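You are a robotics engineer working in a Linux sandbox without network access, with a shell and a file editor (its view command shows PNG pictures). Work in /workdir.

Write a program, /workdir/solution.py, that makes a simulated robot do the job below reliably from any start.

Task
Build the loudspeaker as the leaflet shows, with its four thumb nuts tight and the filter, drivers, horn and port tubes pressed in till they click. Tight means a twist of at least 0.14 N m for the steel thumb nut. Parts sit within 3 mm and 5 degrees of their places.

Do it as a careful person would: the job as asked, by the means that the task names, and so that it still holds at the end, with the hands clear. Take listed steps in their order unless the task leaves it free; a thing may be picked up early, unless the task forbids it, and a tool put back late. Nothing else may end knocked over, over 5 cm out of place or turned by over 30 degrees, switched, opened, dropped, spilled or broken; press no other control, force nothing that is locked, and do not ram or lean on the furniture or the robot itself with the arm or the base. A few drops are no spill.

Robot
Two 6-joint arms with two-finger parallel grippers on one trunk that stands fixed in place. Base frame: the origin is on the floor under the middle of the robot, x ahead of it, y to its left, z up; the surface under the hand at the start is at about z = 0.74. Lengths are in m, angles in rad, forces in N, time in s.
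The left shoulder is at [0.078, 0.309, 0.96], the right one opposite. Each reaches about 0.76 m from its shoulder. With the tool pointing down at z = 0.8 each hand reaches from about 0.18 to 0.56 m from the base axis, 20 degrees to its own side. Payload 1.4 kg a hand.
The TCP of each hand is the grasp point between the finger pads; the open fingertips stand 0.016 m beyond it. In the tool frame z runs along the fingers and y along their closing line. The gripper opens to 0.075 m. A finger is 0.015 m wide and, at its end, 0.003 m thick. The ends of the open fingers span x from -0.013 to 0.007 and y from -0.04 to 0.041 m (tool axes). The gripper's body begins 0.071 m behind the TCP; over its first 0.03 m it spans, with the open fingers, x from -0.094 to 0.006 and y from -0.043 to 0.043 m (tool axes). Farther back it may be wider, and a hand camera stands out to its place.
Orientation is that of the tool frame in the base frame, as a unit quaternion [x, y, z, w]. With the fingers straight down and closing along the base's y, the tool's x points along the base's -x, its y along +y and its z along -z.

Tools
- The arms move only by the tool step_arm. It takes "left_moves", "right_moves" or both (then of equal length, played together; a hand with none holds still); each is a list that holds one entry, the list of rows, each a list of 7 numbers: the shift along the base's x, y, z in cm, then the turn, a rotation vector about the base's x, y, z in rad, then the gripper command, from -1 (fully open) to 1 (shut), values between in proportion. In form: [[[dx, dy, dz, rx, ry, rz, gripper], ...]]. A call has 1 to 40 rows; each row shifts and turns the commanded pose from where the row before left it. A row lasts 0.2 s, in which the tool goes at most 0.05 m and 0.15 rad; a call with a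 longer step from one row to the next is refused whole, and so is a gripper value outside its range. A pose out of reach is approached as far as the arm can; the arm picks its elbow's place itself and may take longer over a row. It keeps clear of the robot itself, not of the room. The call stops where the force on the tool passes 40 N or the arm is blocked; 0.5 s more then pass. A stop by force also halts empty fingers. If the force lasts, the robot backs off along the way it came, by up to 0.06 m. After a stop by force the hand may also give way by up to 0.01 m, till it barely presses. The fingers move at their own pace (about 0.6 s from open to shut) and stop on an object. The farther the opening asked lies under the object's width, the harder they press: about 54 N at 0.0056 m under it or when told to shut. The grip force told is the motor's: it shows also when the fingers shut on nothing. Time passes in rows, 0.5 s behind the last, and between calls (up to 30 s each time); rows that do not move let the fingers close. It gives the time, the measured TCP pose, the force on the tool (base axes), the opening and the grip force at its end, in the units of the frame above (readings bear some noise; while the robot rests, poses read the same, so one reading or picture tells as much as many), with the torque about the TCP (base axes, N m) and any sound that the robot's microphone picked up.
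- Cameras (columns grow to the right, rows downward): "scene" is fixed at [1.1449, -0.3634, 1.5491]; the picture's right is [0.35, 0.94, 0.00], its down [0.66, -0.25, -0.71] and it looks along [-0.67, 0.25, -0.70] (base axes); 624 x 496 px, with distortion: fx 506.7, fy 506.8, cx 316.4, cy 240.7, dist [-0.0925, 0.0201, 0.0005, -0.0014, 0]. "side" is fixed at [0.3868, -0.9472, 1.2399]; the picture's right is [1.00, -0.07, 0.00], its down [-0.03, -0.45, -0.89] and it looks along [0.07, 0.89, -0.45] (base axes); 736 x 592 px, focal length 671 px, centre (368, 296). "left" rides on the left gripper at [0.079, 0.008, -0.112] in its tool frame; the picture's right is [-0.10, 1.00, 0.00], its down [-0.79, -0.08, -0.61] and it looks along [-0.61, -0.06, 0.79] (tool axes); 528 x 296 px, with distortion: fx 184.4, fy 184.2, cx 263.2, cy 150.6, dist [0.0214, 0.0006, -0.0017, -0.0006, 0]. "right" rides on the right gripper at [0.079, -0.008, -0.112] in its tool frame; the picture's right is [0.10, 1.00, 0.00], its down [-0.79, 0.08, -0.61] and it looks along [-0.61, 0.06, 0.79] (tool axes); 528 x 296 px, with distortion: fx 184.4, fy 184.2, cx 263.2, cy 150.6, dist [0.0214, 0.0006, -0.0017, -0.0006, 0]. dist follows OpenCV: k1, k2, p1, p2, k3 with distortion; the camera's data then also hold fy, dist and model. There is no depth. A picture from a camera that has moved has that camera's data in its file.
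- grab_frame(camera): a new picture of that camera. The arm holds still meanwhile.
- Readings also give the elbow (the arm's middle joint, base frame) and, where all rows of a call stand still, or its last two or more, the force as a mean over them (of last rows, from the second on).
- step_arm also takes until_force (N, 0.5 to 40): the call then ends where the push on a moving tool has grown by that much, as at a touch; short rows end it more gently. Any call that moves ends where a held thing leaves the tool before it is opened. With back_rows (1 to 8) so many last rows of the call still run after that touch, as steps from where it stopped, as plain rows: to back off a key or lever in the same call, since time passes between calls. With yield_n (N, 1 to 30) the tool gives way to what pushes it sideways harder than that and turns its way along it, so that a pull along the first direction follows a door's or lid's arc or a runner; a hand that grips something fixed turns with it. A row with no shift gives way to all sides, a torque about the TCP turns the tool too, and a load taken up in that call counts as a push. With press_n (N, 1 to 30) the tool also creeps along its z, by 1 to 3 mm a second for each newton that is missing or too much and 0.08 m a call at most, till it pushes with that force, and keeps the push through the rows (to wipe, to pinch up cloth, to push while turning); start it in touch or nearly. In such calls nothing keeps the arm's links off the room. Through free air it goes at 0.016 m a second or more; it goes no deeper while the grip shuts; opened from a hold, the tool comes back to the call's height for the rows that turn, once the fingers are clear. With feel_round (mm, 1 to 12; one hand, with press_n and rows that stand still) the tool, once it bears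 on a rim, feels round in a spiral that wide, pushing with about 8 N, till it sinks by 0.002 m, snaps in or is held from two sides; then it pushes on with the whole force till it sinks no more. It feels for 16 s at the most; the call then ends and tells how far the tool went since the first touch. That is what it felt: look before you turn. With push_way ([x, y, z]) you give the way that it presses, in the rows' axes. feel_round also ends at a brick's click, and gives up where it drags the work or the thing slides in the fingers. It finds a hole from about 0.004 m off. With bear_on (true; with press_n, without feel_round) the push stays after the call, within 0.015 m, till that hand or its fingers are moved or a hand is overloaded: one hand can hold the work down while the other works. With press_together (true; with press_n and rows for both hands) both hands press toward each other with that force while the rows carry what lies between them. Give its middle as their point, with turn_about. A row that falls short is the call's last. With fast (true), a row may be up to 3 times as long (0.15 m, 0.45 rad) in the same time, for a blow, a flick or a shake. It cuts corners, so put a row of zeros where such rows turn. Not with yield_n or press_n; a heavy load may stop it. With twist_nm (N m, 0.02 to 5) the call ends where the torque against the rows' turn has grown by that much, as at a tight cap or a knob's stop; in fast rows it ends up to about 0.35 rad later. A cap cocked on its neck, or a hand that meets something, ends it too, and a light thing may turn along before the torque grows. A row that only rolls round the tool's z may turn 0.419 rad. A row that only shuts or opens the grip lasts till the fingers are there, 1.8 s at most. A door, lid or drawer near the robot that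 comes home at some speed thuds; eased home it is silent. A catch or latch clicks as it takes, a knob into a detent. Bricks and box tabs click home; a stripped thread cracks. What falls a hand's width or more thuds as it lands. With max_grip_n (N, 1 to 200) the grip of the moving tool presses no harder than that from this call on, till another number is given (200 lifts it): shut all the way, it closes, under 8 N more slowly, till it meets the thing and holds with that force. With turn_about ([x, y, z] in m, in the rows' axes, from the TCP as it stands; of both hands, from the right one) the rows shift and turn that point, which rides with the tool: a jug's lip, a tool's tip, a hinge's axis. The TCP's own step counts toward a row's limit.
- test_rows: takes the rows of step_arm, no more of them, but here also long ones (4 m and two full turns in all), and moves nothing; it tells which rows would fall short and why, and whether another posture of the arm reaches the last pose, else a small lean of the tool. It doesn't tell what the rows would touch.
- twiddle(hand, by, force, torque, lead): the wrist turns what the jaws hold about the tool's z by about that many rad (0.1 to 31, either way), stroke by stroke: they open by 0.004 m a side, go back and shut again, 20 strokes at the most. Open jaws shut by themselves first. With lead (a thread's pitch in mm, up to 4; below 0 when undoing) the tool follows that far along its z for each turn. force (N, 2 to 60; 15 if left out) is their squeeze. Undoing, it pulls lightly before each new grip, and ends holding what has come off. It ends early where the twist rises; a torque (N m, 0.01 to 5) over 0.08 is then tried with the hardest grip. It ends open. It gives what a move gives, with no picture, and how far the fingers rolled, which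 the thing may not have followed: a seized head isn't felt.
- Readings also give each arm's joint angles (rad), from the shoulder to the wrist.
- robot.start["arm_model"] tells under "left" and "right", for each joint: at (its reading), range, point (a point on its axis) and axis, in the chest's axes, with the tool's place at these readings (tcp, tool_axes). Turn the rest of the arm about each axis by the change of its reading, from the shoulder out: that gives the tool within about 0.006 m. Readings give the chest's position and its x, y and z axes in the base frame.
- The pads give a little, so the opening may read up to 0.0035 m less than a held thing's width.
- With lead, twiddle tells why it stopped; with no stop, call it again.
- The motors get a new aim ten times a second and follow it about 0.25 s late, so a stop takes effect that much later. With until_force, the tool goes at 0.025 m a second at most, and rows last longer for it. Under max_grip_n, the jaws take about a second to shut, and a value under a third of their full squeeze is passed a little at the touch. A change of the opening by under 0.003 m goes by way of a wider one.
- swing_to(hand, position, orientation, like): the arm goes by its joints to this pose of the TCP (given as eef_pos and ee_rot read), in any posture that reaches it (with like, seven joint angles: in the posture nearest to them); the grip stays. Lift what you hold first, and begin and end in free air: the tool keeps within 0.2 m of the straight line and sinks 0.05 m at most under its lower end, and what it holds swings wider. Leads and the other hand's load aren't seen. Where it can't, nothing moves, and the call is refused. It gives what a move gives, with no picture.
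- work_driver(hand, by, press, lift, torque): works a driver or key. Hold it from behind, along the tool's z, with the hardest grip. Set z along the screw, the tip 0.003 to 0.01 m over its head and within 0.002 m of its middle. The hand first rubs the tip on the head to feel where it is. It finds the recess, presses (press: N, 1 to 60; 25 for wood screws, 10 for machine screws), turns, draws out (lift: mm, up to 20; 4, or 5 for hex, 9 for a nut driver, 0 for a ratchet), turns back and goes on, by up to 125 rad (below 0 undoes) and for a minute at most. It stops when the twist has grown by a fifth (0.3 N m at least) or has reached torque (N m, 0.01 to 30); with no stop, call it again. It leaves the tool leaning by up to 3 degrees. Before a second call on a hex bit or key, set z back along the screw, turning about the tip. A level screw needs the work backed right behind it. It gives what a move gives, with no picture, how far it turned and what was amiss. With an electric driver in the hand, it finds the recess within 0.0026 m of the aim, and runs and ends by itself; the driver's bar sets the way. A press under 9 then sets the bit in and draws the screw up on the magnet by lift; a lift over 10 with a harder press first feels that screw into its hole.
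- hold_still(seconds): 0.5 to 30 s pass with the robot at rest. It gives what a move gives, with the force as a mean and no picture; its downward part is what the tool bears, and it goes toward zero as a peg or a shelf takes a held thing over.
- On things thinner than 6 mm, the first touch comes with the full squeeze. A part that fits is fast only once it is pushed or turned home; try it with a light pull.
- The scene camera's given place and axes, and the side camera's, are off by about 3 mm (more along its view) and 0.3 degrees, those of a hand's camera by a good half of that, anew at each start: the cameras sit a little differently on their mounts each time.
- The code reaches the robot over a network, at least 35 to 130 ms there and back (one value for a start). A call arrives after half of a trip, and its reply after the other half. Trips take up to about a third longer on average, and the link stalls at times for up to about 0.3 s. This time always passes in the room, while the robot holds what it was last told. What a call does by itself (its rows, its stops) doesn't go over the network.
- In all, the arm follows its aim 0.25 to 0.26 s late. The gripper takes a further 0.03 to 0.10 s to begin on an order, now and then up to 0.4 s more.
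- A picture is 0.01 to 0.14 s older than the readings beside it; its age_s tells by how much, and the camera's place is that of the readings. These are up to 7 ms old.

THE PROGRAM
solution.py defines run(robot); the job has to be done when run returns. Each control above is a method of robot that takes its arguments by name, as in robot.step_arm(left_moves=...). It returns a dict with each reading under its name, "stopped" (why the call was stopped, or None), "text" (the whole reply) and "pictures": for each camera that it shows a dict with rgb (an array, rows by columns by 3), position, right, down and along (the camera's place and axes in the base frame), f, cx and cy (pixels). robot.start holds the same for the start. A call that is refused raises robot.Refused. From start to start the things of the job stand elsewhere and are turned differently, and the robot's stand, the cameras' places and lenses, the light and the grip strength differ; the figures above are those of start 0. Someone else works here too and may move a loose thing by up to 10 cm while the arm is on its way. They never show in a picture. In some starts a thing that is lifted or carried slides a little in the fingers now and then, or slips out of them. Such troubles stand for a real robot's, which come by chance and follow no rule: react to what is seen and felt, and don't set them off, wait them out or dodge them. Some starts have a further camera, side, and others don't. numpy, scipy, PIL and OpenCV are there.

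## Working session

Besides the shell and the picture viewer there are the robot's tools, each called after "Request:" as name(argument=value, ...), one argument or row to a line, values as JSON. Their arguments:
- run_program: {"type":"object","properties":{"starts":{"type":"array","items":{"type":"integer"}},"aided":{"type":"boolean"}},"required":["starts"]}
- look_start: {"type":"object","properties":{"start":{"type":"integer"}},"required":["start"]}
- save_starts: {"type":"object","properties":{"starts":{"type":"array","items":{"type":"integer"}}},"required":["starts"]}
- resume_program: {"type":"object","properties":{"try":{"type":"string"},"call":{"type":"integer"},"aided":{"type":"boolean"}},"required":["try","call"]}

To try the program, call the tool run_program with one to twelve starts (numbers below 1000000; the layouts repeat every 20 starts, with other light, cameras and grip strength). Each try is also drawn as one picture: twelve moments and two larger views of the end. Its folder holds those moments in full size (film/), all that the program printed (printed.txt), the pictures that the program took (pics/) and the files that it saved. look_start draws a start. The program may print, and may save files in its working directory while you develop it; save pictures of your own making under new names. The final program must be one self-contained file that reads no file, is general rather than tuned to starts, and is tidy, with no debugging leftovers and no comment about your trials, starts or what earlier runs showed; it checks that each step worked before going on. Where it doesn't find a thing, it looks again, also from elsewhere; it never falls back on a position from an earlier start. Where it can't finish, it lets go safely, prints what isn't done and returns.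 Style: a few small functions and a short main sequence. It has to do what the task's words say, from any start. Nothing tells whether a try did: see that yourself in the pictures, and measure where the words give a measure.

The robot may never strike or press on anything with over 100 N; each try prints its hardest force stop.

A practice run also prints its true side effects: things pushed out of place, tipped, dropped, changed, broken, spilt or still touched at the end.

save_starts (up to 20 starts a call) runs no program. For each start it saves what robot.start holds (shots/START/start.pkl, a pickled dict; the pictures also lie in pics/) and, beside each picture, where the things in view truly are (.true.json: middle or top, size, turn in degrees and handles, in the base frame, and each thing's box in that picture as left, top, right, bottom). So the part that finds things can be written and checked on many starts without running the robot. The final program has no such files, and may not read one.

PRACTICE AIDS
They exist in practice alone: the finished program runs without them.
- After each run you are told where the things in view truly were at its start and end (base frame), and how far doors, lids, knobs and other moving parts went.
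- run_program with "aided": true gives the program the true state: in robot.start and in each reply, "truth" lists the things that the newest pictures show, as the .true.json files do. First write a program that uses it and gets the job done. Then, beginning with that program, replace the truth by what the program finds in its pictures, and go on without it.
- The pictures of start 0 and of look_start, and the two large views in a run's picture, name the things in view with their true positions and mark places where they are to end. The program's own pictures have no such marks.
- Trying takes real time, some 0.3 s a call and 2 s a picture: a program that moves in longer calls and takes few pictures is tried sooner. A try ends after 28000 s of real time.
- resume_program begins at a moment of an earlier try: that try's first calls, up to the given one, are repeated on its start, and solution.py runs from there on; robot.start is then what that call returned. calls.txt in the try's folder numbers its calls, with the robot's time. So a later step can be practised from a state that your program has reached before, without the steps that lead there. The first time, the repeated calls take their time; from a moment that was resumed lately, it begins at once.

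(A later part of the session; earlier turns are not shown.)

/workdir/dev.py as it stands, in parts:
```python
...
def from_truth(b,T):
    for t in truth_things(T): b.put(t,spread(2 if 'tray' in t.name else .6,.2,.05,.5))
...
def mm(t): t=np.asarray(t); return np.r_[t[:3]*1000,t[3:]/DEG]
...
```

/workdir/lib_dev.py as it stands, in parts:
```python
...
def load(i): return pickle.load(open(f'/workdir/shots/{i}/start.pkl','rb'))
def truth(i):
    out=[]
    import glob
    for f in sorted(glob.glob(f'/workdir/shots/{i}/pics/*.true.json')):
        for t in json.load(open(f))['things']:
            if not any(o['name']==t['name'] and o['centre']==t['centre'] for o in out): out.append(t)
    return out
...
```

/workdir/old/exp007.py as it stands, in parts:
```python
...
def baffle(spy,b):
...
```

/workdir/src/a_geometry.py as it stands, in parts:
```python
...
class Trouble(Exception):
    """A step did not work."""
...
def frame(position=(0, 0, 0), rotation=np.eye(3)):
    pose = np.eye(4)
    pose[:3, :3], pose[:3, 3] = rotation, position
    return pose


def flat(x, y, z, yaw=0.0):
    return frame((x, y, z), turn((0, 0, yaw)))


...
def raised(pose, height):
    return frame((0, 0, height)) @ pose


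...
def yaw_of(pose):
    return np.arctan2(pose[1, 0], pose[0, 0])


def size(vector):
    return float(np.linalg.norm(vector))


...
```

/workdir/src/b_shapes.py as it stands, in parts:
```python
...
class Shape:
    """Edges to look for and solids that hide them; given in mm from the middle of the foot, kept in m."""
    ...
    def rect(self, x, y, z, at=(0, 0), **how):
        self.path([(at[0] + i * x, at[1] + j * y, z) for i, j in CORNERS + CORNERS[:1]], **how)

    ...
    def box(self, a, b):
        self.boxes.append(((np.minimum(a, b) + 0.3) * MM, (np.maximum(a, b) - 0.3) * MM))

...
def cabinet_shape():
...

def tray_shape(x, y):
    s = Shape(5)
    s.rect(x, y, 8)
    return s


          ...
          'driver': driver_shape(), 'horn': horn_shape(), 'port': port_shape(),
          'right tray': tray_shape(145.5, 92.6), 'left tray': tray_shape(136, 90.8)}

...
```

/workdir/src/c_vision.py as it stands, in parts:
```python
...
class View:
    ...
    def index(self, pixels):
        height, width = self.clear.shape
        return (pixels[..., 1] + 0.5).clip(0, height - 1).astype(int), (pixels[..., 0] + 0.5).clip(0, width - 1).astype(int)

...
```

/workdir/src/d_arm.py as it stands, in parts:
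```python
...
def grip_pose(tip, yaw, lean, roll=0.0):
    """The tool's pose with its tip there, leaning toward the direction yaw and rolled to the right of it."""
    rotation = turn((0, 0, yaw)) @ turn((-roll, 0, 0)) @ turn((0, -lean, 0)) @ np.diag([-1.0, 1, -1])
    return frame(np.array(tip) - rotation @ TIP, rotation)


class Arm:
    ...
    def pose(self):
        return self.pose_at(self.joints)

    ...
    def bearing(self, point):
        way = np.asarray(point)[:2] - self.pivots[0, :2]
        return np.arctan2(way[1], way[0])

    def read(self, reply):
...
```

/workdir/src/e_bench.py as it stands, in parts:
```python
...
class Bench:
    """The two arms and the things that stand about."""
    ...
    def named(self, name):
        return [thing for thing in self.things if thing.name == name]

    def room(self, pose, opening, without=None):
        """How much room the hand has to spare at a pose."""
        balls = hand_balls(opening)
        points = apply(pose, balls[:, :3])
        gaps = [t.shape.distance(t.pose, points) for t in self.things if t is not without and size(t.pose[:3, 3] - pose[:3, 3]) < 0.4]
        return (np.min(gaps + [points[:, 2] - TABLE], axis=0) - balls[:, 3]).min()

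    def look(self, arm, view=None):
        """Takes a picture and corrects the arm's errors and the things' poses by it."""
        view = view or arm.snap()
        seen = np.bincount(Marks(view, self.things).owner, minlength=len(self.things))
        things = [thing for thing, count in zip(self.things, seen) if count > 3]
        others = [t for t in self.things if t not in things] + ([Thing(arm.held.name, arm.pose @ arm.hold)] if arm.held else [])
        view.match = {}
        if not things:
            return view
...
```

View /workdir/v/a.png

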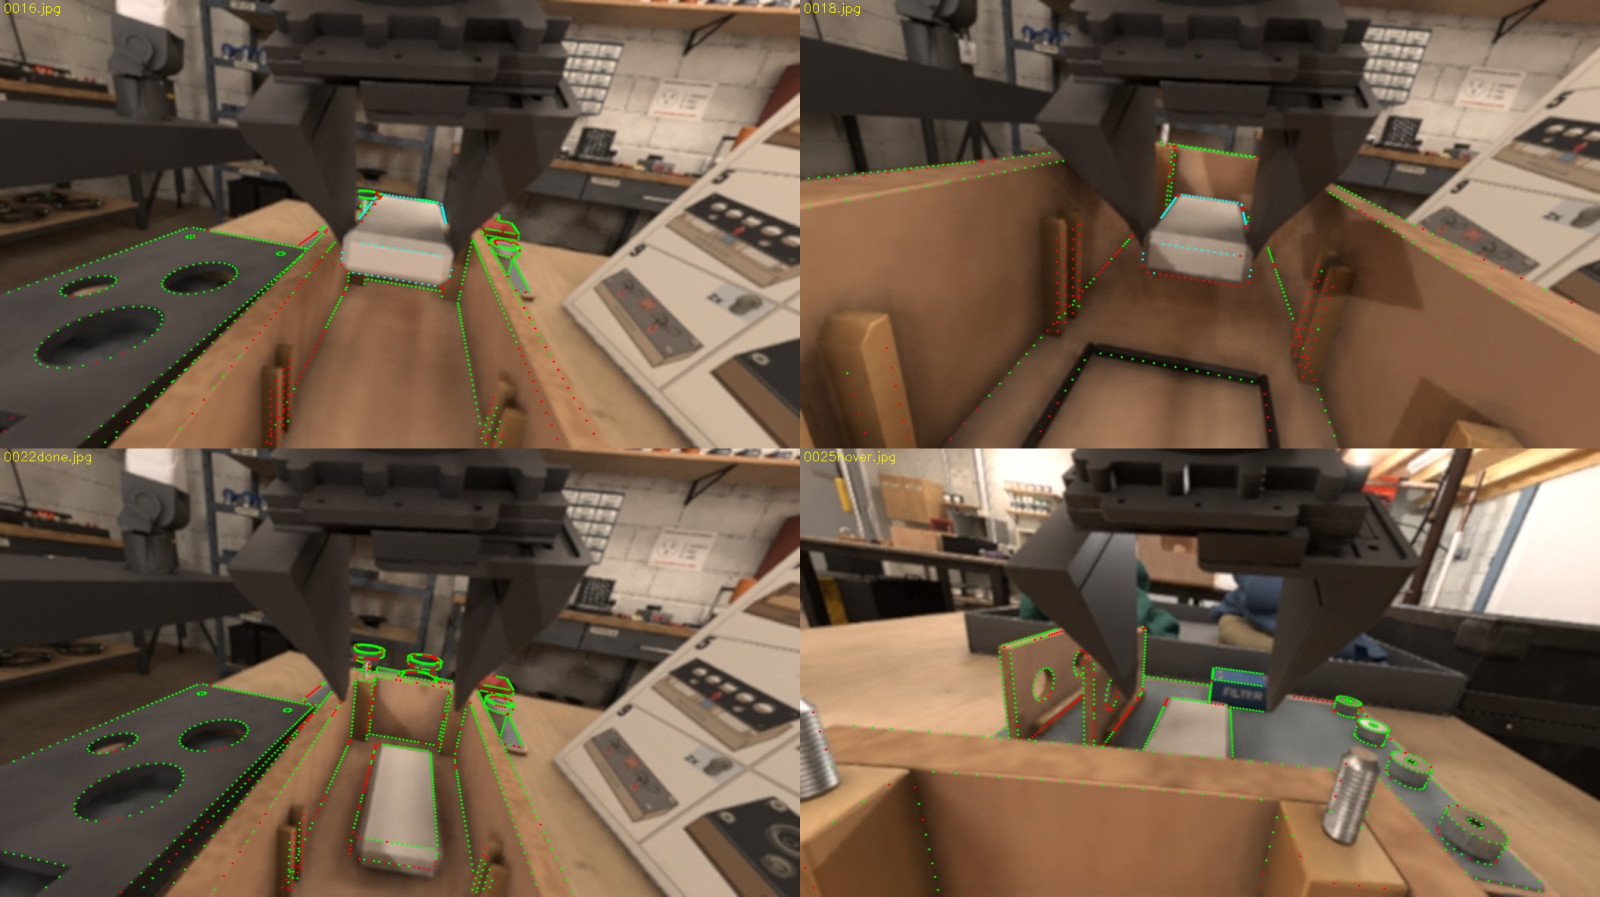

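View /workdir/v/p4.png

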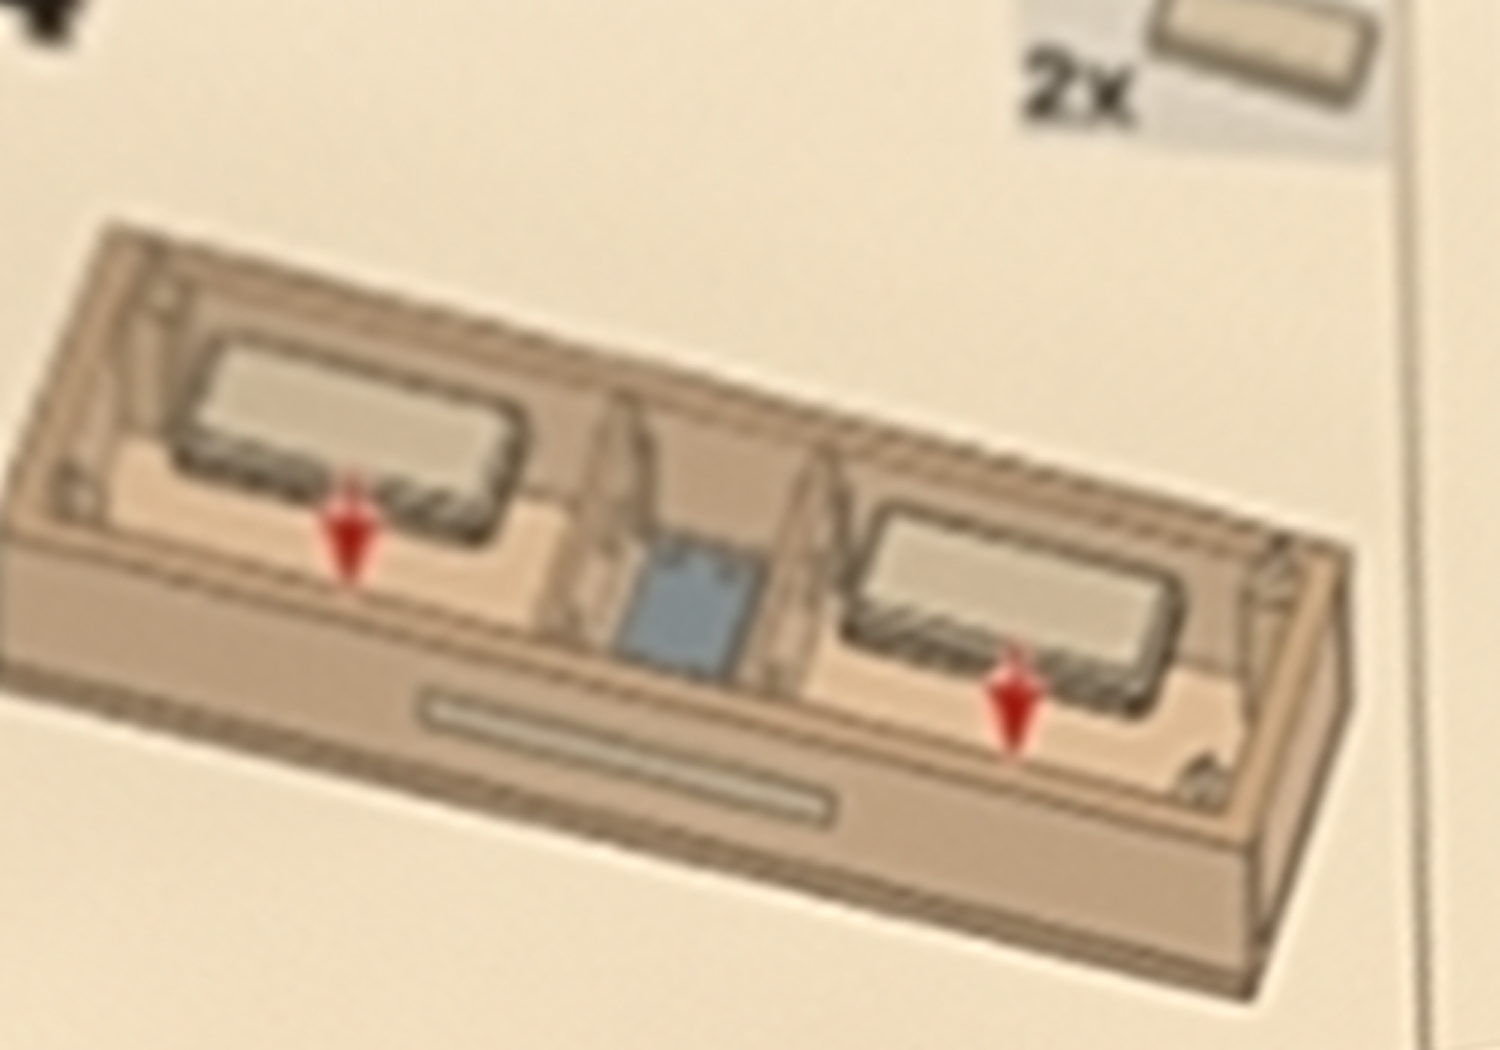

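```bash
cd /workdir; ls -la v pics old; cat runs/010_start5/printed.txt | head -30
```

```text
old:
total 56
drwxr-xr-x  2 agent agent 4096 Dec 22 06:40 .
drwxr-xr-x 10 agent agent 4096 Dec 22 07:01 ..
-rw-r--r--  1 agent agent 2100 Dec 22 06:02 ba.py
-rw-r--r--  1 agent agent 2283 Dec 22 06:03 ba2.py
-rw-r--r--  1 agent agent 4162 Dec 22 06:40 exp007.py
-rw-r--r--  1 agent agent 1302 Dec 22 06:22 fing.py
-rw-r--r--  1 agent agent 2918 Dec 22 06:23 fing2.py
-rw-r--r--  1 agent agent 2023 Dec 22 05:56 leaf.py
-rw-r--r--  1 agent agent 2668 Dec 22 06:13 leaf2.py
-rw-r--r--  1 agent agent  790 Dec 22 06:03 o1
-rw-r--r--  1 agent agent  789 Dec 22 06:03 o2
-rw-r--r--  1 agent agent 2158 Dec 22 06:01 ortho.py
-rw-r--r--  1 agent agent 1226 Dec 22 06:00 t1.py

pics:
total 8
drwxr-xr-x  2 agent agent 4096 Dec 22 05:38 .
drwxr-xr-x 10 agent agent 4096 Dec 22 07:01 ..

v:
total 11240
drwxr-xr-x  2 agent agent    4096 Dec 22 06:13 .
drwxr-xr-x 10 agent agent    4096 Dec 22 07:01 ..
-rw-r--r--  1 agent agent 1465344 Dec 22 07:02 a.png
-rw-r--r--  1 agent agent 1117976 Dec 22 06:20 b.png
-rw-r--r--  1 agent agent  985745 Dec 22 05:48 c.png
-rw-r--r--  1 agent agent 2680226 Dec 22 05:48 m0.png
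-rw-r--r--  1 agent agent 2674254 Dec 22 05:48 m1.png
-rw-r--r--  1 agent agent  888716 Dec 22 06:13 p2.png
-rw-r--r--  1 agent agent  853174 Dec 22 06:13 p3.png
-rw-r--r--  1 agent agent  823513 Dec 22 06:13 p4.png
```

```bash
cd /workdir
cat > src/f_plan.py <<'E'
# ---------------------------------------------------------------- choosing how to hold a part

@dataclass
class Kind:
    """How a kind of part is gripped and set in; lengths in mm."""
    width: float          # between the pads
    level: float          # of the fingertips above its foot
    folds: int            # how many turns about the upright look alike
    hover: float          # how high over its seat it is lined up
    entry: float          # how high over its seat it first meets something
    spare: float = 7      # between each pad and the part when the hand comes down
    yaws: tuple = (0,)    # the ways that the hand may lean
    across: float = 0     # where the pads' middle lies along the part's x
    shifts: tuple = (3,)  # how far the fingertips may stand back from its middle
    rolls: tuple = (0,)   # how far the hand may be rolled while it takes the part


KINDS = {'filter': Kind(35.5, 11, 2, 75, 5, 8),
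         'brace': Kind(5.5, 54, 2, 74, 66, 11, (90,), rolls=(0, 5, 10, 14, 17, 20, 23, 26)),
         'pad': Kind(50.3, 6, 2, 75, 0, yaws=(90,), shifts=(3, 12, 20)),
         'baffle': Kind(60.5, -4, 1, 30, 17, 6.5, (90, -90), -34.7),
         'nut': Kind(21, 3.5, 24, 16, 8),
         'driver': Kind(53.5, 38.5, 24, 44, 36),
         'horn': Kind(49.5, 38.5, 4, 44, 36),
         'port': Kind(31.5, 38, 24, 44, 36)}
LEANS = (12, 18, 6, 23, 0, 27, 31, 34, 37, 40, 43)


def grip_on(kind, yaw, lean, shift, roll=0.0):
    """The tool's pose in the part's frame."""
    tip = flat(kind.across * MM, 0, kind.level * MM, yaw * DEG)
    return tip @ grip_pose((-shift * MM, 0, 0), 0, lean * DEG, roll * DEG)


def fitness(bench, arm, pose, opening, rise, without):
    """From 1 down to 0 or less: how well the arm can come straight down to a pose."""
    ease = arm.ease([pose, raised(pose, rise)]) / 0.05
    return ease if ease <= 0 else min(ease, bench.room(pose, opening, without) / 0.002, 1)


def best_stance(bench, arm, part, place, grip, rolls, spare, rise):
    """The best of the ways to hold a part at that place with that grip: its worth, the part's turn and the hand's roll."""
    kind, best, ways = KINDS[part.name], (0, None, 0), []
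    for angle in np.arange(kind.folds) * 2 * np.pi / kind.folds:
        askew = yaw_of(place) + angle + grip[0] * DEG - arm.bearing(place[:3, 3])
        if np.cos(askew) > -0.5:
            ways += [(0.9 + 0.1 * np.cos(askew) - 0.02 * roll, flat(0, 0, 0, angle), roll * np.sign(np.sin(askew))) for roll in rolls]
    for worth, spin, roll in sorted(ways, key=lambda way: -way[0]):
        if worth > best[0]:
            worth *= fitness(bench, arm, place @ spin @ grip_on(kind, *grip, roll), (kind.width + 2 * spare) * MM, rise, part)
            best = max(best, (worth, spin, roll), key=lambda way: way[0])
    return best


@dataclass
class Plan:
    """How one arm takes a part and sets it down."""
    worth: float
    arm: Arm = None
    facing: np.ndarray = None   # the turn that brings the part's frame round to the hand
    take: np.ndarray = None     # the tool's pose in that frame as the part is taken
    grip: np.ndarray = None     # and while it is carried
    spin: np.ndarray = None     # that frame in the frame of the goal


def plan_move(bench, arm, part, source, goal, rise):
    """How the arm can best take the part at the source and set it down at the goal."""
    kind, best = KINDS[part.name], Plan(0.02)
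    grips = [(1 - 0.015 * i - 0.004 * shift, (yaw, lean, shift)) for i, lean in enumerate(LEANS) for yaw in kind.yaws for shift in kind.shifts]
    for worth, grip in sorted(grips, key=lambda g: -g[0]):
        if worth <= best.worth:
            break
        there, spin, _ = best_stance(bench, arm, part, goal, grip, (0,), 2.5, rise)
        if worth * there > best.worth:
            here, facing, roll = best_stance(bench, arm, part, source, grip, kind.rolls, kind.spare, 0.01)
            if worth * there * here > best.worth:
                best = Plan(worth * there * here, arm, facing, grip_on(kind, *grip, roll), grip_on(kind, *grip), spin)
    return best


def plan_route(bench, part, goal):
    """The next move toward the goal, and the place where the part changes hands, if it has to."""
    rise = min(KINDS[part.name].hover, KINDS[part.name].entry + 30) * MM
    near, far = sorted(bench.arms, key=lambda arm: size(goal[:2, 3] - arm.pivots[0, :2]))
    plan = max((plan_move(bench, arm, part, part.pose, goal, rise) for arm in ([near] if part.name == 'nut' else [near, far])), key=lambda p: p.worth)
    best = plan.worth, plan, None
    for spot in bench.resting_places(part):
        if best[0] < 0.55 and part.name not in ('baffle', 'brace'):
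            for first, second in ((far, near), (near, far)):
                plan = plan_move(bench, first, part, part.pose, spot, 0.01)
                worth = 0.8 * min(plan.worth, plan_move(bench, second, part, spot, goal, rise).worth)
                best = max(best, (worth, plan, spot), key=lambda way: way[0])
    if best[1].arm is None:
        raise Trouble(f'neither arm can bring the {part.name} to its place')
    return best[1:]


def plan_strokes(bench, arm, nut, seat):
    """The grip and the angles between which the hand can best turn a nut on its stud."""
    kind, best = KINDS['nut'], (0, None, None)
    angles = arm.bearing(seat[:3, 3]) - yaw_of(seat) + np.arange(90, -91, -10) * DEG
    for lean in LEANS:
        grip = grip_on(kind, 0, lean, kind.shifts[0])
        good = [fitness(bench, arm, seat @ flat(0, 0, 0, angle) @ grip, (kind.width + 12) * MM, 0.008, nut) > 0.7 for angle in angles]
        run = max(np.split(angles, np.flatnonzero(np.diff(good)) + 1)[1 - good[0]::2], key=len, default=[])
        best = max(best, (len(run) - 1 - 0.3 * abs(lean - 12), grip, run), key=lambda way: way[0] + 99 * (way[1] is not None and len(way[2]) > 2))
    if best[1] is None:
        raise Trouble('no room to turn the nut')
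    return best[1:]
E
python - <<'E'
import re
s=open('src/e_bench.py').read()
s=s.replace('''    def look(self, arm, view=None):''','''    def resting_places(self, part):
        """Free places between the arms: on the baffle while it lies on its tray, then on that tray."""
        ground = next((raised(baffle.pose, 0.009) for baffle in self.named('baffle')), self.stand)
        places = [ground @ flat(0, y, 0) for y in (0.08, 0.02, 0.13, -0.04)]
        return [p for p in places if all(size(t.pose[:2, 3] - p[:2, 3]) > 0.07 for t in self.things if t.name in KINDS and t.name != 'baffle' and t is not part)]

    def look(self, arm, view=None):''')
open('src/e_bench.py','w').write(s)
E
cat > feas.py <<'E'
from dev import *
from lib_dev import load,truth
import sys
SE={'filter':[flat(0,0,.012)],'brace':[flat(0,y,.012,np.pi/2) for y in (.032,-.032)],'pad':[flat(0,y,.012) for y in (.106,-.106)],'baffle':[flat(0,0,.078)],
'nut':[flat(x,y,.087) for x,y in ((-.046,-.181),(.046,.181),(.046,-.181),(-.046,.181))],'driver':[flat(.016,y,.051) for y in (-.125,-.063,.063,.125)],'horn':[flat(.016,0,.051)],'port':[flat(-.036,y,.051) for y in (-.094,.094)]}
lean=lambda G:round(np.degrees(np.arccos(min(1,-G[2,2]))))
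def desc(p): return '%s%.2f/%d'%(p.arm.side[0],p.worth,lean(p.grip))+('/r%d'%round(np.degrees(abs(np.arcsin(p.take[2,1])))) if abs(p.take[2,1])>.01 else '')
for s in map(int,sys.argv[1:]):
    r=type('R',(),{})(); r.start=load(s); b=Bench(r); from_truth(b,truth(s)); cab=b.named('cabinet')[0]; cab.shape=cabinet_shape(); b.stand=raised(b.named('baffle')[0].pose,-.016); t0=time.time()
    out=f'{s} cab {np.round(cab.pose[:2,3]*1e3)} {yaw_of(cab.pose)/DEG:.0f}: '
    for name,seats in SE.items():
        out+='\n   '+name if name in('filter','nut','driver') else ' | '+name
        for part,seat in zip(sorted(b.named(name),key=lambda t:t.pose[0,3]),seats):
            out+=' '
            try:
              for k in range(3):
                p,spot=plan_route(b,part,cab.pose@seat); out+=desc(p)
                if spot is None: break
                part.pose=spot@p.spin; out+='>'
              if name=='nut': G,run=plan_strokes(b,p.arm,part,cab.pose@seat); out+='[%d:%d]'%(lean(G),round((run[0]-run[-1])/DEG))
            except Trouble as e: out+='FAIL'
            b.things.remove(part); cab.shape.fitted.append((part.shape,seat))
    print(out,'  %.1fs'%(time.time()-t0))
E
python feas.py 0 1 4 19 18 7
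```

```text
0 cab [557. -80.] -4: 
   filter r0.96/18 | brace r0.65/27/r10 r0.48/23/r20 | pad r0.86/12>l0.15/37 r0.84/12 | baffle r0.89/12
   nut r0.99/12[12:180] r0.99/12>l0.90/31[37:100] r0.97/18[23:140] r0.99/12>l0.99/12[12:180]
   driver r0.87/37 l0.99/12>r0.97/18 l0.88/34 l0.91/27 | horn l0.89/27>r0.88/27 | port l0.81/43 l0.85/27   11.5s
1 cab [545. -83.] 0: 
   filter r0.97/12 | brace r0.67/23/r10 r0.48/23/r20 | pad r0.86/12>l0.66/23 r0.83/12 | baffle r0.89/12
   nut r0.99/12[12:180] r0.99/12>l0.94/23[37:120] r0.97/18[23:140] r0.99/12>l0.99/12[12:180]
   driver r0.87/37 l0.99/12>r0.97/18 l0.90/31 l0.91/27 | horn l0.88/31>r0.91/23 | port l0.81/43 l0.83/34   9.8s
4 cab [559. -70.] 5: 
   filter r0.96/18 | brace r0.65/27/r10 r0.49/23/r20 | pad r0.87/12>l0.71/23 r0.83/12 | baffle r0.87/18
   nut r0.99/12[12:180] r0.99/12>l0.94/23[31:120] r0.94/23[27:100] r0.99/12>l0.99/12[12:180]
   driver r0.87/37 l0.99/12>r0.94/23 l0.90/31 l0.94/23 | horn l0.89/27>r0.89/27 | port l0.91/27>r0.89/12 l0.85/27   9.6s
19 cab [563. -69.] -5: 
   filter r0.95/18 | brace r0.64/31/r10 r0.48/23/r20 | pad FAIL r0.84/12 | baffle r0.88/18
   nut r0.99/12[12:180] r0.99/12>l0.90/31[40:100] r0.97/18[27:140] r0.99/12>l0.99/12[12:180]
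   driver r0.87/37 l0.99/12>r0.94/23 l0.88/34 l0.90/31 | horn l0.89/27>r0.88/27 | port l0.81/43 l0.85/27   8.4s
18 cab [559. -83.] -7: 
   filter r0.95/18 | brace r0.65/27/r10 r0.48/23/r20 | pad r0.06/37 r0.84/12 | baffle r0.90/12
   nut r0.99/12[12:180] r0.99/12>l0.90/31[43:100] r0.97/18[18:140] r0.99/12>l0.99/12[12:160]
   driver r0.87/37 l0.99/12>r0.97/18 l0.88/34 l0.90/31 | horn l0.89/27>r0.88/27 | port l0.81/43 l0.85/27   9.6s
7 cab [541. -73.] 0: 
   filter r0.96/18 | brace r0.67/23/r10 r0.50/18/r20 | pad r0.88/12>l0.78/18 r0.84/12 | baffle r0.89/12
   nut r0.99/12[12:180] r0.99/12>l0.94/23[31:120] r0.97/18[23:140] r0.99/12>l0.99/12[12:180]
   driver r0.87/37 l0.99/12>r0.97/18 l0.90/31 l0.94/23 | horn l0.82/43 | port l0.81/43 l0.85/27   8.6s
```

```bash
cd /workdir; cat > t.py <<'E'
from dev import *
from lib_dev import load,truth
import itertools
for s in (19,18,0):
    r=type('R',(),{})(); r.start=load(s); b=Bench(r); from_truth(b,truth(s)); cab=b.named('cabinet')[0]; cab.shape=cabinet_shape()
    for y in (.032,-.032): cab.shape.fitted.append((SHAPES['brace'],flat(0,y,.012,np.pi/2)))
    seat=cab.pose@flat(0,.106,.012); res=[]
    for a,yaw in ((b.left,-90),(b.left,90),(b.right,90)):
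      out=[]
      for lean,shift,roll,level in itertools.product(range(-20,45,4),(-40,-30,-20,-10,0,10,20,30,38),(0,4,8),(6,10)):
        sg=np.sign(np.sin(yaw*DEG-a.bearing(seat[:3,3])))
        T=seat@flat(0,0,level*MM,yaw*DEG)@grip_pose((-shift*MM,0,0),0,lean*DEG,sg*roll*DEG)
        e=a.ease([T])
        if e>0:
            out.append((min(e/.05,b.room(T,.0553)/.002),round(e,3),round(b.room(T,.0553)*1e3,1),lean,shift,roll,level,a.ease([raised(T,.03)])>0))
      for ro in (0,4,8):
        print(s,a.side,yaw,[o[1:] for o in sorted([o for o in out if o[5]==ro])[::-1][:3]])
E
python t.py | sed 's/np.float64//g; s/np.True_/T/g; s/np.False_/F/g; s/[()]//g'
```

```text
19 left -90 [0.006, -1.6, 44, -20, 0, 6, False, 0.005, -2.2, 40, 10, 0, 6, False, 0.026, -2.8, 40, 20, 0, 10, False]
19 left -90 [0.053, -0.2, 24, 30, 4, 10, False, 0.014, -0.2, 24, 20, 4, 10, False, 0.072, -1.0, 24, 38, 4, 10, T]
19 left -90 [0.142, -3.6, 20, 30, 8, 10, T, 0.126, -3.6, 20, 20, 8, 10, T, 0.106, -3.6, 20, 10, 8, 10, T]
19 left 90 [0.021, -5.1, -20, -40, 0, 10, False, 0.025, -5.3, -20, -40, 0, 6, False, 0.003, -6.6, -20, -30, 0, 6, False]
19 left 90 [0.15, -5.1, -20, -40, 4, 10, T, 0.151, -5.3, -20, -40, 4, 6, T, 0.135, -5.6, -16, -30, 4, 6, T]
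19 left 90 [0.064, -2.8, 0, 10, 8, 10, False, 0.015, -2.8, 0, 20, 8, 10, False, 0.031, -3.2, 4, 0, 8, 10, False]
19 right 90 [0.088, 0.3, 40, 20, 0, 10, T, 0.09, -0.5, 40, 20, 0, 6, T, 0.044, -1.1, 40, 10, 0, 10, False]
19 right 90 [0.036, -2.4, 28, 38, 4, 10, False, 0.093, -2.7, 32, 30, 4, 10, T, 0.045, -2.7, 32, 20, 4, 10, False]
19 right 90 [0.089, -4.1, 24, 38, 8, 10, T, 0.048, -4.1, 24, 30, 8, 10, False, 0.192, -6.2, 32, 38, 8, 10, T]
18 left -90 []
18 left -90 [0.0, -2.4, 28, 30, 4, 10, False, 0.045, -2.7, 32, 20, 4, 10, False, 0.013, -2.7, 32, 10, 4, 10, False]
18 left -90 [0.113, -3.6, 20, 38, 8, 10, T, 0.077, -3.6, 20, 20, 8, 10, T, 0.045, -3.6, 20, 10, 8, 10, False]
18 left 90 []
18 left 90 [0.1, -5.1, -20, -40, 4, 10, T, 0.101, -5.3, -20, -40, 4, 6, T, 0.079, -5.6, -16, -30, 4, 6, T]
18 left 90 [0.049, -4.8, -4, 10, 8, 10, False, 0.021, -4.9, 0, 0, 8, 6, False, 0.012, -4.9, 0, 0, 8, 10, False]
18 right 90 [0.039, 1.1, 32, 30, 0, 10, False, 0.09, 1.0, 36, 20, 0, 10, T, 0.044, 0.9, 32, 30, 0, 6, False]
18 right 90 [0.023, -0.2, 24, 38, 4, 10, False, 0.118, -2.4, 28, 38, 4, 10, T, 0.089, -2.4, 28, 30, 4, 10, T]
18 right 90 [0.019, -3.6, 20, 30, 8, 10, False, 0.077, -3.6, 20, 38, 8, 10, T, 0.145, -4.1, 24, 38, 8, 10, T]
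0 left -90 [0.051, 1.0, 36, 10, 0, 10, False, 0.017, 1.0, 36, 0, 0, 10, False, 0.097, 0.4, 40, 10, 0, 10, T]
0 left -90 [0.073, 0.0, 20, 38, 4, 10, T, 0.047, 0.0, 20, 30, 4, 10, False, 0.101, -0.2, 24, 30, 4, 10, T]
0 left -90 [0.176, -3.6, 20, 38, 8, 10, T, 0.148, -3.6, 20, 20, 8, 10, T, 0.164, -3.6, 20, 30, 8, 10, T]
0 left 90 [0.112, -5.1, -20, -40, 0, 6, T, 0.111, -5.1, -20, -40, 0, 10, T, 0.078, -5.6, -16, -30, 0, 6, T]
0 left 90 [0.192, -5.1, -20, -40, 4, 6, T, 0.191, -5.1, -20, -40, 4, 10, T, 0.174, -5.6, -16, -30, 4, 6, T]
0 left 90 [0.08, -2.8, 0, 10, 8, 10, T, 0.056, -2.8, 0, 20, 8, 10, False, 0.065, -3.2, 4, 0, 8, 10, False]
0 right 90 [0.038, 1.1, 32, 30, 0, 10, False, 0.087, 1.1, 36, 20, 0, 10, T, 0.044, 0.9, 32, 30, 0, 6, False]
0 right 90 [0.046, -0.2, 24, 38, 4, 10, False, 0.122, -2.4, 28, 38, 4, 10, T, 0.097, -2.4, 28, 30, 4, 10, T]
0 right 90 [0.098, -3.6, 20, 38, 8, 10, T, 0.061, -3.6, 20, 30, 8, 10, False, 0.155, -4.1, 24, 38, 8, 10, T]
```

```bash
cd /workdir; cat > t.py <<'E'
from dev import *
from lib_dev import load,truth
import itertools
for s in (19,18,0,4):
    r=type('R',(),{})(); r.start=load(s); b=Bench(r); from_truth(b,truth(s)); cab=b.named('cabinet')[0]; cab.shape=cabinet_shape()
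    for y in (.032,-.032): cab.shape.fitted.append((SHAPES['brace'],flat(0,y,.012,np.pi/2)))
    seat=cab.pose@flat(0,.106,.012); res=[]
    for a,yaw in ((b.left,-90),(b.right,90)):
      out=[]
      for lean,shift,roll,level in itertools.product(range(8,45,3),(0,10,20,30,38),(0,3,6,9),(13,17,21)):
        sg=np.sign(np.sin(yaw*DEG-a.bearing(seat[:3,3])))
        T=seat@flat(0,0,level*MM,yaw*DEG)@grip_pose((-shift*MM,0,0),0,lean*DEG,sg*roll*DEG)
        e=a.ease([T,raised(T,.01)])
        if e>0:
            out.append((min(e/.05,b.room(T,.0553)/.002),round(e,3),round(b.room(T,.0553)*1e3,1),lean,shift,roll,level))
      for lv in (13,17,21):
        print(s,a.side,lv,[o[1:6] for o in sorted([o for o in out if o[6]==lv])[::-1][:4]])
E
python t.py | sed 's/np.float64//g; s/np.True_/T/g; s/np.False_/F/g; s/((/[/g; s/(\([-0-9.]*\))/\1/g'
```

```text
19 left 13 [[0.02), 0.9, 29, 20, 3), [0.051), -0.3, 29, 30, 3), [0.066), -0.9, 32, 20, 3), [0.044), -0.9, 32, 10, 3)]
19 left 17 [[0.044), 1.6, 29, 30, 3), [0.085), 1.5, 20, 38, 6), [0.066), 1.5, 20, 30, 6), [0.045), 1.5, 17, 38, 6)]
19 left 21 [[0.055), 3.2, 32, 20, 3), [0.08), 2.1, 20, 38, 6), [0.059), 2.1, 20, 30, 6), [0.071), 2.0, 35, 10, 3)]
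19 right 13 [[0.096), 0.8, 41, 20, 0), [0.019), 1.1, 38, 20, 0), [0.058), -0.2, 41, 10, 0), [0.075), -0.4, 38, 30, 0)]
19 right 17 [[0.035), 1.3, 32, 30, 3), [0.093), 1.2, 41, 20, 0), [0.064), 1.0, 35, 20, 3), [0.103), 1.0, 35, 30, 3)]
19 right 21 [[0.09), 3.9, 41, 20, 0), [0.066), 3.1, 38, 30, 0), [0.11), 2.0, 44, 10, 0), [0.135), 2.0, 44, 20, 0)]
18 left 13 [[0.073), -1.5, 26, 30, 6), [0.05), -1.5, 26, 20, 6), [0.01), -1.5, 26, 10, 6), [0.087), -1.6, 26, 38, 6)]
18 left 17 [[0.05), 0.2, 23, 38, 6), [0.022), 0.2, 23, 30, 6), [0.101), -0.9, 17, 38, 9), [0.083), -0.9, 17, 30, 9)]
18 left 21 [[0.062), 1.9, 26, 30, 6), [0.042), 1.8, 23, 38, 6), [0.034), 1.9, 26, 20, 6), [0.091), 1.2, 29, 30, 6)]
18 right 13 [[0.096), 1.5, 35, 30, 0), [0.054), 1.5, 35, 20, 0), [0.115), 1.0, 38, 20, 0), [0.065), 0.9, 29, 30, 3)]
18 right 17 [[0.092), 3.1, 35, 30, 0), [0.112), 2.6, 38, 20, 0), [0.048), 3.9, 35, 20, 0), [0.095), 1.6, 29, 38, 3)]
18 right 21 [[0.108), 4.4, 38, 20, 0), [0.15), 3.9, 41, 20, 0), [0.088), 5.5, 35, 30, 0), [0.09), 3.4, 29, 38, 3)]
0 left 13 [[0.076), 1.1, 26, 30, 3), [0.048), 1.1, 26, 20, 3), [0.064), 1.1, 38, 10, 0), [0.04), 1.0, 38, 0, 0)]
0 left 17 [[0.071), 2.6, 26, 30, 3), [0.059), 2.6, 38, 10, 0), [0.048), 2.6, 23, 38, 3), [0.103), 1.6, 29, 30, 3)]
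0 left 21 [[0.099), 4.0, 29, 30, 3), [0.093), 3.2, 32, 10, 3), [0.11), 3.2, 32, 20, 3), [0.08), 4.3, 29, 20, 3)]
0 right 13 [[0.092), 1.5, 35, 30, 0), [0.052), 1.5, 35, 20, 0), [0.035), 1.1, 26, 38, 3), [0.11), 1.1, 38, 20, 0)]
0 right 17 [[0.088), 3.1, 35, 30, 0), [0.107), 2.6, 38, 20, 0), [0.046), 3.9, 35, 20, 0), [0.067), 1.6, 29, 30, 3)]
0 right 21 [[0.103), 4.4, 38, 20, 0), [0.144), 3.9, 41, 20, 0), [0.094), 3.4, 29, 38, 3), [0.083), 5.5, 35, 30, 0)]
4 left 13 [[0.138), 4.8, 20, 38, 0), [0.153), 4.8, 23, 30, 0), [0.13), 4.8, 23, 20, 0), [0.117), 5.5, 20, 30, 0)]
4 left 17 [[0.161), 6.3, 26, 20, 0), [0.15), 6.9, 23, 30, 0), [0.14), 6.3, 26, 10, 0), [0.18), 5.5, 26, 30, 0)]
4 left 21 [[0.187), 7.2, 29, 20, 0), [0.177), 7.2, 26, 30, 0), [0.181), 6.8, 32, 0, 0), [0.212), 6.8, 32, 20, 0)]
4 right 13 [[0.06), 0.8, 41, 20, 0), [0.025), -0.2, 41, 10, 0), [0.031), -0.4, 38, 30, 0), [0.031), -0.5, 29, 38, 3)]
4 right 17 [[0.057), 1.3, 32, 30, 3), [0.055), 1.2, 41, 20, 0), [0.043), 1.0, 35, 10, 3), [0.1), 1.0, 35, 30, 3)]
4 right 21 [[0.051), 3.2, 32, 30, 3), [0.094), 2.0, 44, 20, 0), [0.075), 2.0, 44, 10, 0), [0.096), 2.0, 35, 30, 3)]
```

```bash
cd /workdir; python - <<'E'
s=open('src/f_plan.py').read()
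a=s.index('def plan_move'); b=s.index('def plan_strokes')
s=s[:a]+'''def plan_move(bench, arms, part, source, goal, rise, drops=(0,)):
    """How one of these arms can best take the part at the source and set it down at the goal."""
    kind, best = KINDS[part.name], Plan(0.02)
    grips = [(1 - 0.015 * i - 0.004 * shift - 0.015 * drop, (yaw, lean, shift), drop, arm)
             for i, lean in enumerate(LEANS) for yaw in kind.yaws for shift in kind.shifts for drop in drops for arm in arms]
    for worth, grip, drop, arm in sorted(grips, key=lambda g: -g[0]):
        if worth <= best.worth:
            break
        there, spin, _ = best_stance(bench, arm, part, raised(goal, drop * MM), grip, (0,), 2.5, rise - drop * MM)
        if worth * there > best.worth:
            here, facing, roll = best_stance(bench, arm, part, source, grip, kind.rolls, kind.spare, 0.01)
            if worth * there * here > best.worth:
                best = Plan(worth * there * here, arm, facing, grip_on(kind, *grip, roll), grip_on(kind, *grip), raised(spin, drop * MM))
    return best


def plan_route(bench, part, goal):
    """The next move toward the goal, and the place where the part is to be gripped anew, if it has to."""
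    kind = KINDS[part.name]
    arms = sorted(bench.arms, key=lambda arm: size(goal[:2, 3] - arm.pivots[0, :2]))[:1 if part.name == 'nut' else 2]
    rise = min(kind.hover, kind.entry + 20) * MM
    plan = plan_move(bench, arms, part, part.pose, goal, rise, kind.drops)
    best = plan.worth, plan, None
    for spot in bench.resting_places(part)[:2]:
        if best[0] < 0.5 and part.name not in ('baffle', 'brace') and size(spot[:2, 3] - part.pose[:2, 3]) > 0.02:
            plan = plan_move(bench, bench.arms, part, part.pose, spot, 0.01)
            worth = 0.8 * min(plan.worth, plan_move(bench, arms, part, spot, goal, rise, kind.drops).worth)
            best = max(best, (worth, plan, spot), key=lambda way: way[0])
    if best[1].arm is None:
        raise Trouble(f'neither arm can bring the {part.name} to its place')
    return best[1:]


def plan_strokes(bench, arm, nut, seat):
    """The grip, and the angles through which the hand can best turn a nut clockwise on its stud."""
    kind, ways = KINDS['nut'], []
    angles = arm.bearing(seat[:3, 3]) - yaw_of(seat) + np.arange(90, -91, -10) * DEG
    for lean in LEANS[:9]:
        grip, run = grip_on(kind, 0, lean, kind.shifts[0]), []
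        for angle in angles:
            good = fitness(bench, arm, seat @ flat(0, 0, 0, angle) @ grip, (kind.width + 12) * MM, 0.008, nut) > 0.7
            run = run + [angle] if good else []
            if len(run) > 3:
                ways.append((len(run) - 0.2 * abs(lean - 12), grip, run))
    if not ways:
        raise Trouble('there is no room to turn the nut')
    return max(ways, key=lambda way: way[0])[1:]
'''
s=s.replace("""    rolls: tuple = (0,)   # how far the hand may be rolled while it takes the part
""","""    rolls: tuple = (0,)   # how far the hand may be rolled while it takes the part
    drops: tuple = (0,)   # how high over its seat it may be let go where the hand can't get lower
""").replace("Kind(50.3, 6, 2, 75, 0, yaws=(90,), shifts=(3, 12, 20))","Kind(50.3, 9, 2, 75, 0, yaws=(90,), shifts=(3, 20, 30), drops=(0, 6, 12))")
open('src/f_plan.py','w').write(s)
s=open('src/b_shapes.py').read()
s=s.replace('''def tray_shape(x, y):
    s = Shape(5)
    s.rect(x, y, 8)
    return s
''','''def tray_shape(x, y, outward):
    """A tray, and the room beyond it, where other things stand."""
    s = Shape(5)
    s.rect(x, y, 8)
    s.box((-300, outward * (y + 27), 0), (300, outward * 400, 100))
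    return s
''').replace("tray_shape(145.5, 92.6)","tray_shape(145.5, 92.6, -1)").replace("tray_shape(136, 90.8)","tray_shape(136, 90.8, 1)")
open('src/b_shapes.py','w').write(s)
s=open('feas.py').read()
s=s.replace("if abs(p.take[2,1])>.01 else '')","if abs(p.take[2,1])>.01 else '')+('/d%d'%(p.spin[2,3]*1e3) if p.spin[2,3] else '')")
open('feas.py','w').write(s)
E
(python feas.py 0 1 2 3 4 5 6 7 8 9 > f1.txt &  python feas.py 10 11 12 13 14 15 16 17 18 19 > f2.txt; wait); cat f1.txt f2.txt | grep -A1 cab | grep -v '^--' | paste - - | cut -c1-170; cat f1.txt f2.txt | grep -c FAIL;  cat f1.txt f2.txt | grep nut | cut -c1-120 | head -4; cat f1.txt f2.txt | grep driver | cut -c1-150 | tail -8
```

```text
0 cab [557. -80.] -4: 	   filter r0.96/18 | brace r0.65/27/r10 r0.48/23/r20 | pad r0.88/12>r0.64/34/d6 r0.84/12 | baffle r0.89/12
1 cab [545. -83.] 0: 	   filter r0.97/12 | brace r0.67/23/r10 r0.48/23/r20 | pad r0.88/12>l0.84/27 r0.83/12 | baffle r0.89/12
2 cab [543. -75.] -4: 	   filter r0.97/12 | brace r0.67/23/r10 r0.48/23/r20 | pad r0.88/12>l0.77/27 r0.84/12 | baffle r0.90/12
3 cab [544. -78.] -3: 	   filter r0.97/12 | brace r0.67/23/r10 r0.48/23/r20 | pad r0.88/12>l0.77/27 r0.84/12 | baffle r0.89/12
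4 cab [559. -70.] 5: 	   filter r0.96/18 | brace r0.65/27/r10 r0.49/23/r20 | pad r0.87/12>l0.87/23 r0.83/12 | baffle r0.87/18
5 cab [543. -70.] -3: 	   filter r0.96/18 | brace r0.67/23/r10 r0.48/23/r20 | pad r0.87/12>l0.84/27 r0.84/12 | baffle r0.89/12
6 cab [553. -68.] -1: 	   filter r0.96/18 | brace r0.65/27/r10 r0.48/23/r20 | pad r0.88/12>l0.79/27 r0.84/12 | baffle r0.89/12
7 cab [541. -73.] 0: 	   filter r0.97/12 | brace r0.67/23/r10 r0.50/18/r20 | pad r0.88/12>l0.87/23 r0.84/12 | baffle r0.89/12
8 cab [542. -73.] 0: 	   filter r0.97/12 | brace r0.67/23/r10 r0.48/23/r20 | pad r0.87/12>l0.87/23 r0.83/12 | baffle r0.89/12
9 cab [550. -80.] 0: 	   filter r0.96/18 | brace r0.67/23/r10 r0.48/23/r20 | pad r0.88/12>l0.84/27 r0.83/12 | baffle r0.89/12
10 cab [562. -83.] 8: 	   filter r0.96/18 | brace r0.67/23/r10 r0.48/23/r20 | pad r0.87/12>l0.88/23 r0.79/18 | baffle r0.88/12
11 cab [554. -75.] -5: 	   filter r0.95/18 | brace r0.65/27/r10 r0.48/23/r20 | pad r0.88/12>r0.64/34/d6 r0.84/12 | baffle r0.90/12
12 cab [547. -82.] 3: 	   filter r0.98/12 | brace r0.67/23/r10 r0.49/23/r20 | pad r0.88/12>l0.87/23 r0.83/12 | baffle r0.88/12
13 cab [536. -74.] -2: 	   filter r0.97/12 | brace r0.67/23/r10 r0.48/23/r20 | pad r0.71/27 r0.84/12 | baffle r0.89/12
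14 cab [546. -76.] -5: 	   filter r0.95/18 | brace r0.65/27/r10 r0.48/23/r20 | pad r0.88/12>l0.72/34/d6 r0.84/12 | baffle r0.90/12
15 cab [556. -77.] 7: 	   filter r0.96/18 | brace r0.67/23/r10 r0.49/23/r20 | pad r0.88/12>l0.88/23 r0.82/12 | baffle r0.88/12
16 cab [550. -82.] 1: 	   filter r0.96/18 | brace r0.67/23/r10 r0.48/23/r20 | pad r0.87/12>l0.84/27 r0.83/12 | baffle r0.89/12
17 cab [553. -76.] -2: 	   filter r0.96/18 | brace r0.65/27/r10 r0.48/23/r20 | pad r0.88/12>l0.74/31/d6 r0.84/12 | baffle r0.89/12
18 cab [559. -83.] -7: 	   filter r0.95/18 | brace r0.65/27/r10 r0.48/23/r20 | pad r0.88/12>r0.64/34/d6 r0.84/12 | baffle r0.90/12
19 cab [563. -69.] -5: 	   filter r0.95/18 | brace r0.64/31/r10 r0.48/23/r20 | pad r0.88/12>r0.56/40/d12 r0.84/12 | baffle r0.88/18
0
   nut r0.99/12[12:180] r0.99/12>l0.90/31[37:100] r0.97/18[23:140] r0.98/12>l0.99/12[12:180]
   nut r0.99/12[12:180] r0.99/12>l0.94/23[37:120] r0.97/18[23:140] r0.98/12>l0.99/12[12:180]
   nut r0.99/12[12:180] r0.99/12>l0.91/27[34:100] r0.99/12[18:160] r0.98/12>l0.99/12[12:180]
   nut r0.99/12[12:180] r0.99/12>l0.91/27[31:100] r0.97/18[23:160] r0.98/12>l0.99/12[12:180]
   driver r0.87/37 l0.99/12>r0.97/18 l0.90/31 l0.94/23 | horn l0.89/27>r0.91/23 | port l0.91/27>r0.89/12 l0.84/31   13.4s
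   driver r0.87/37 l0.84/43 l0.90/31 l0.94/23 | horn l0.82/43 | port l0.82/40 l0.85/27   8.3s
   driver r0.87/37 l0.99/12>r0.97/18 l0.90/31 l0.91/27 | horn l0.83/43 | port l0.82/40 l0.85/27   7.8s
   driver r0.87/37 l0.99/12>r0.94/23 l0.90/31 l0.94/23 | horn l0.89/27>r0.91/23 | port l0.91/27>r0.89/12 l0.85/27   9.0s
   driver r0.88/34 l0.99/12>r0.97/18 l0.90/31 l0.91/27 | horn l0.92/23>r0.91/23 | port l0.94/23>r0.89/12 l0.85/27   9.6s
   driver r0.87/37 l0.99/12>r0.97/18 l0.90/31 l0.91/27 | horn l0.89/27>r0.91/23 | port l0.81/43 l0.85/27   6.8s
   driver r0.87/37 l0.99/12>r0.97/18 l0.88/34 l0.90/31 | horn l0.89/27>r0.88/27 | port l0.81/43 l0.85/27   6.6s
   driver r0.87/37 l0.99/12>r0.94/23 l0.88/34 l0.90/31 | horn l0.89/27>r0.88/27 | port l0.81/43 l0.85/27   7.5s
```

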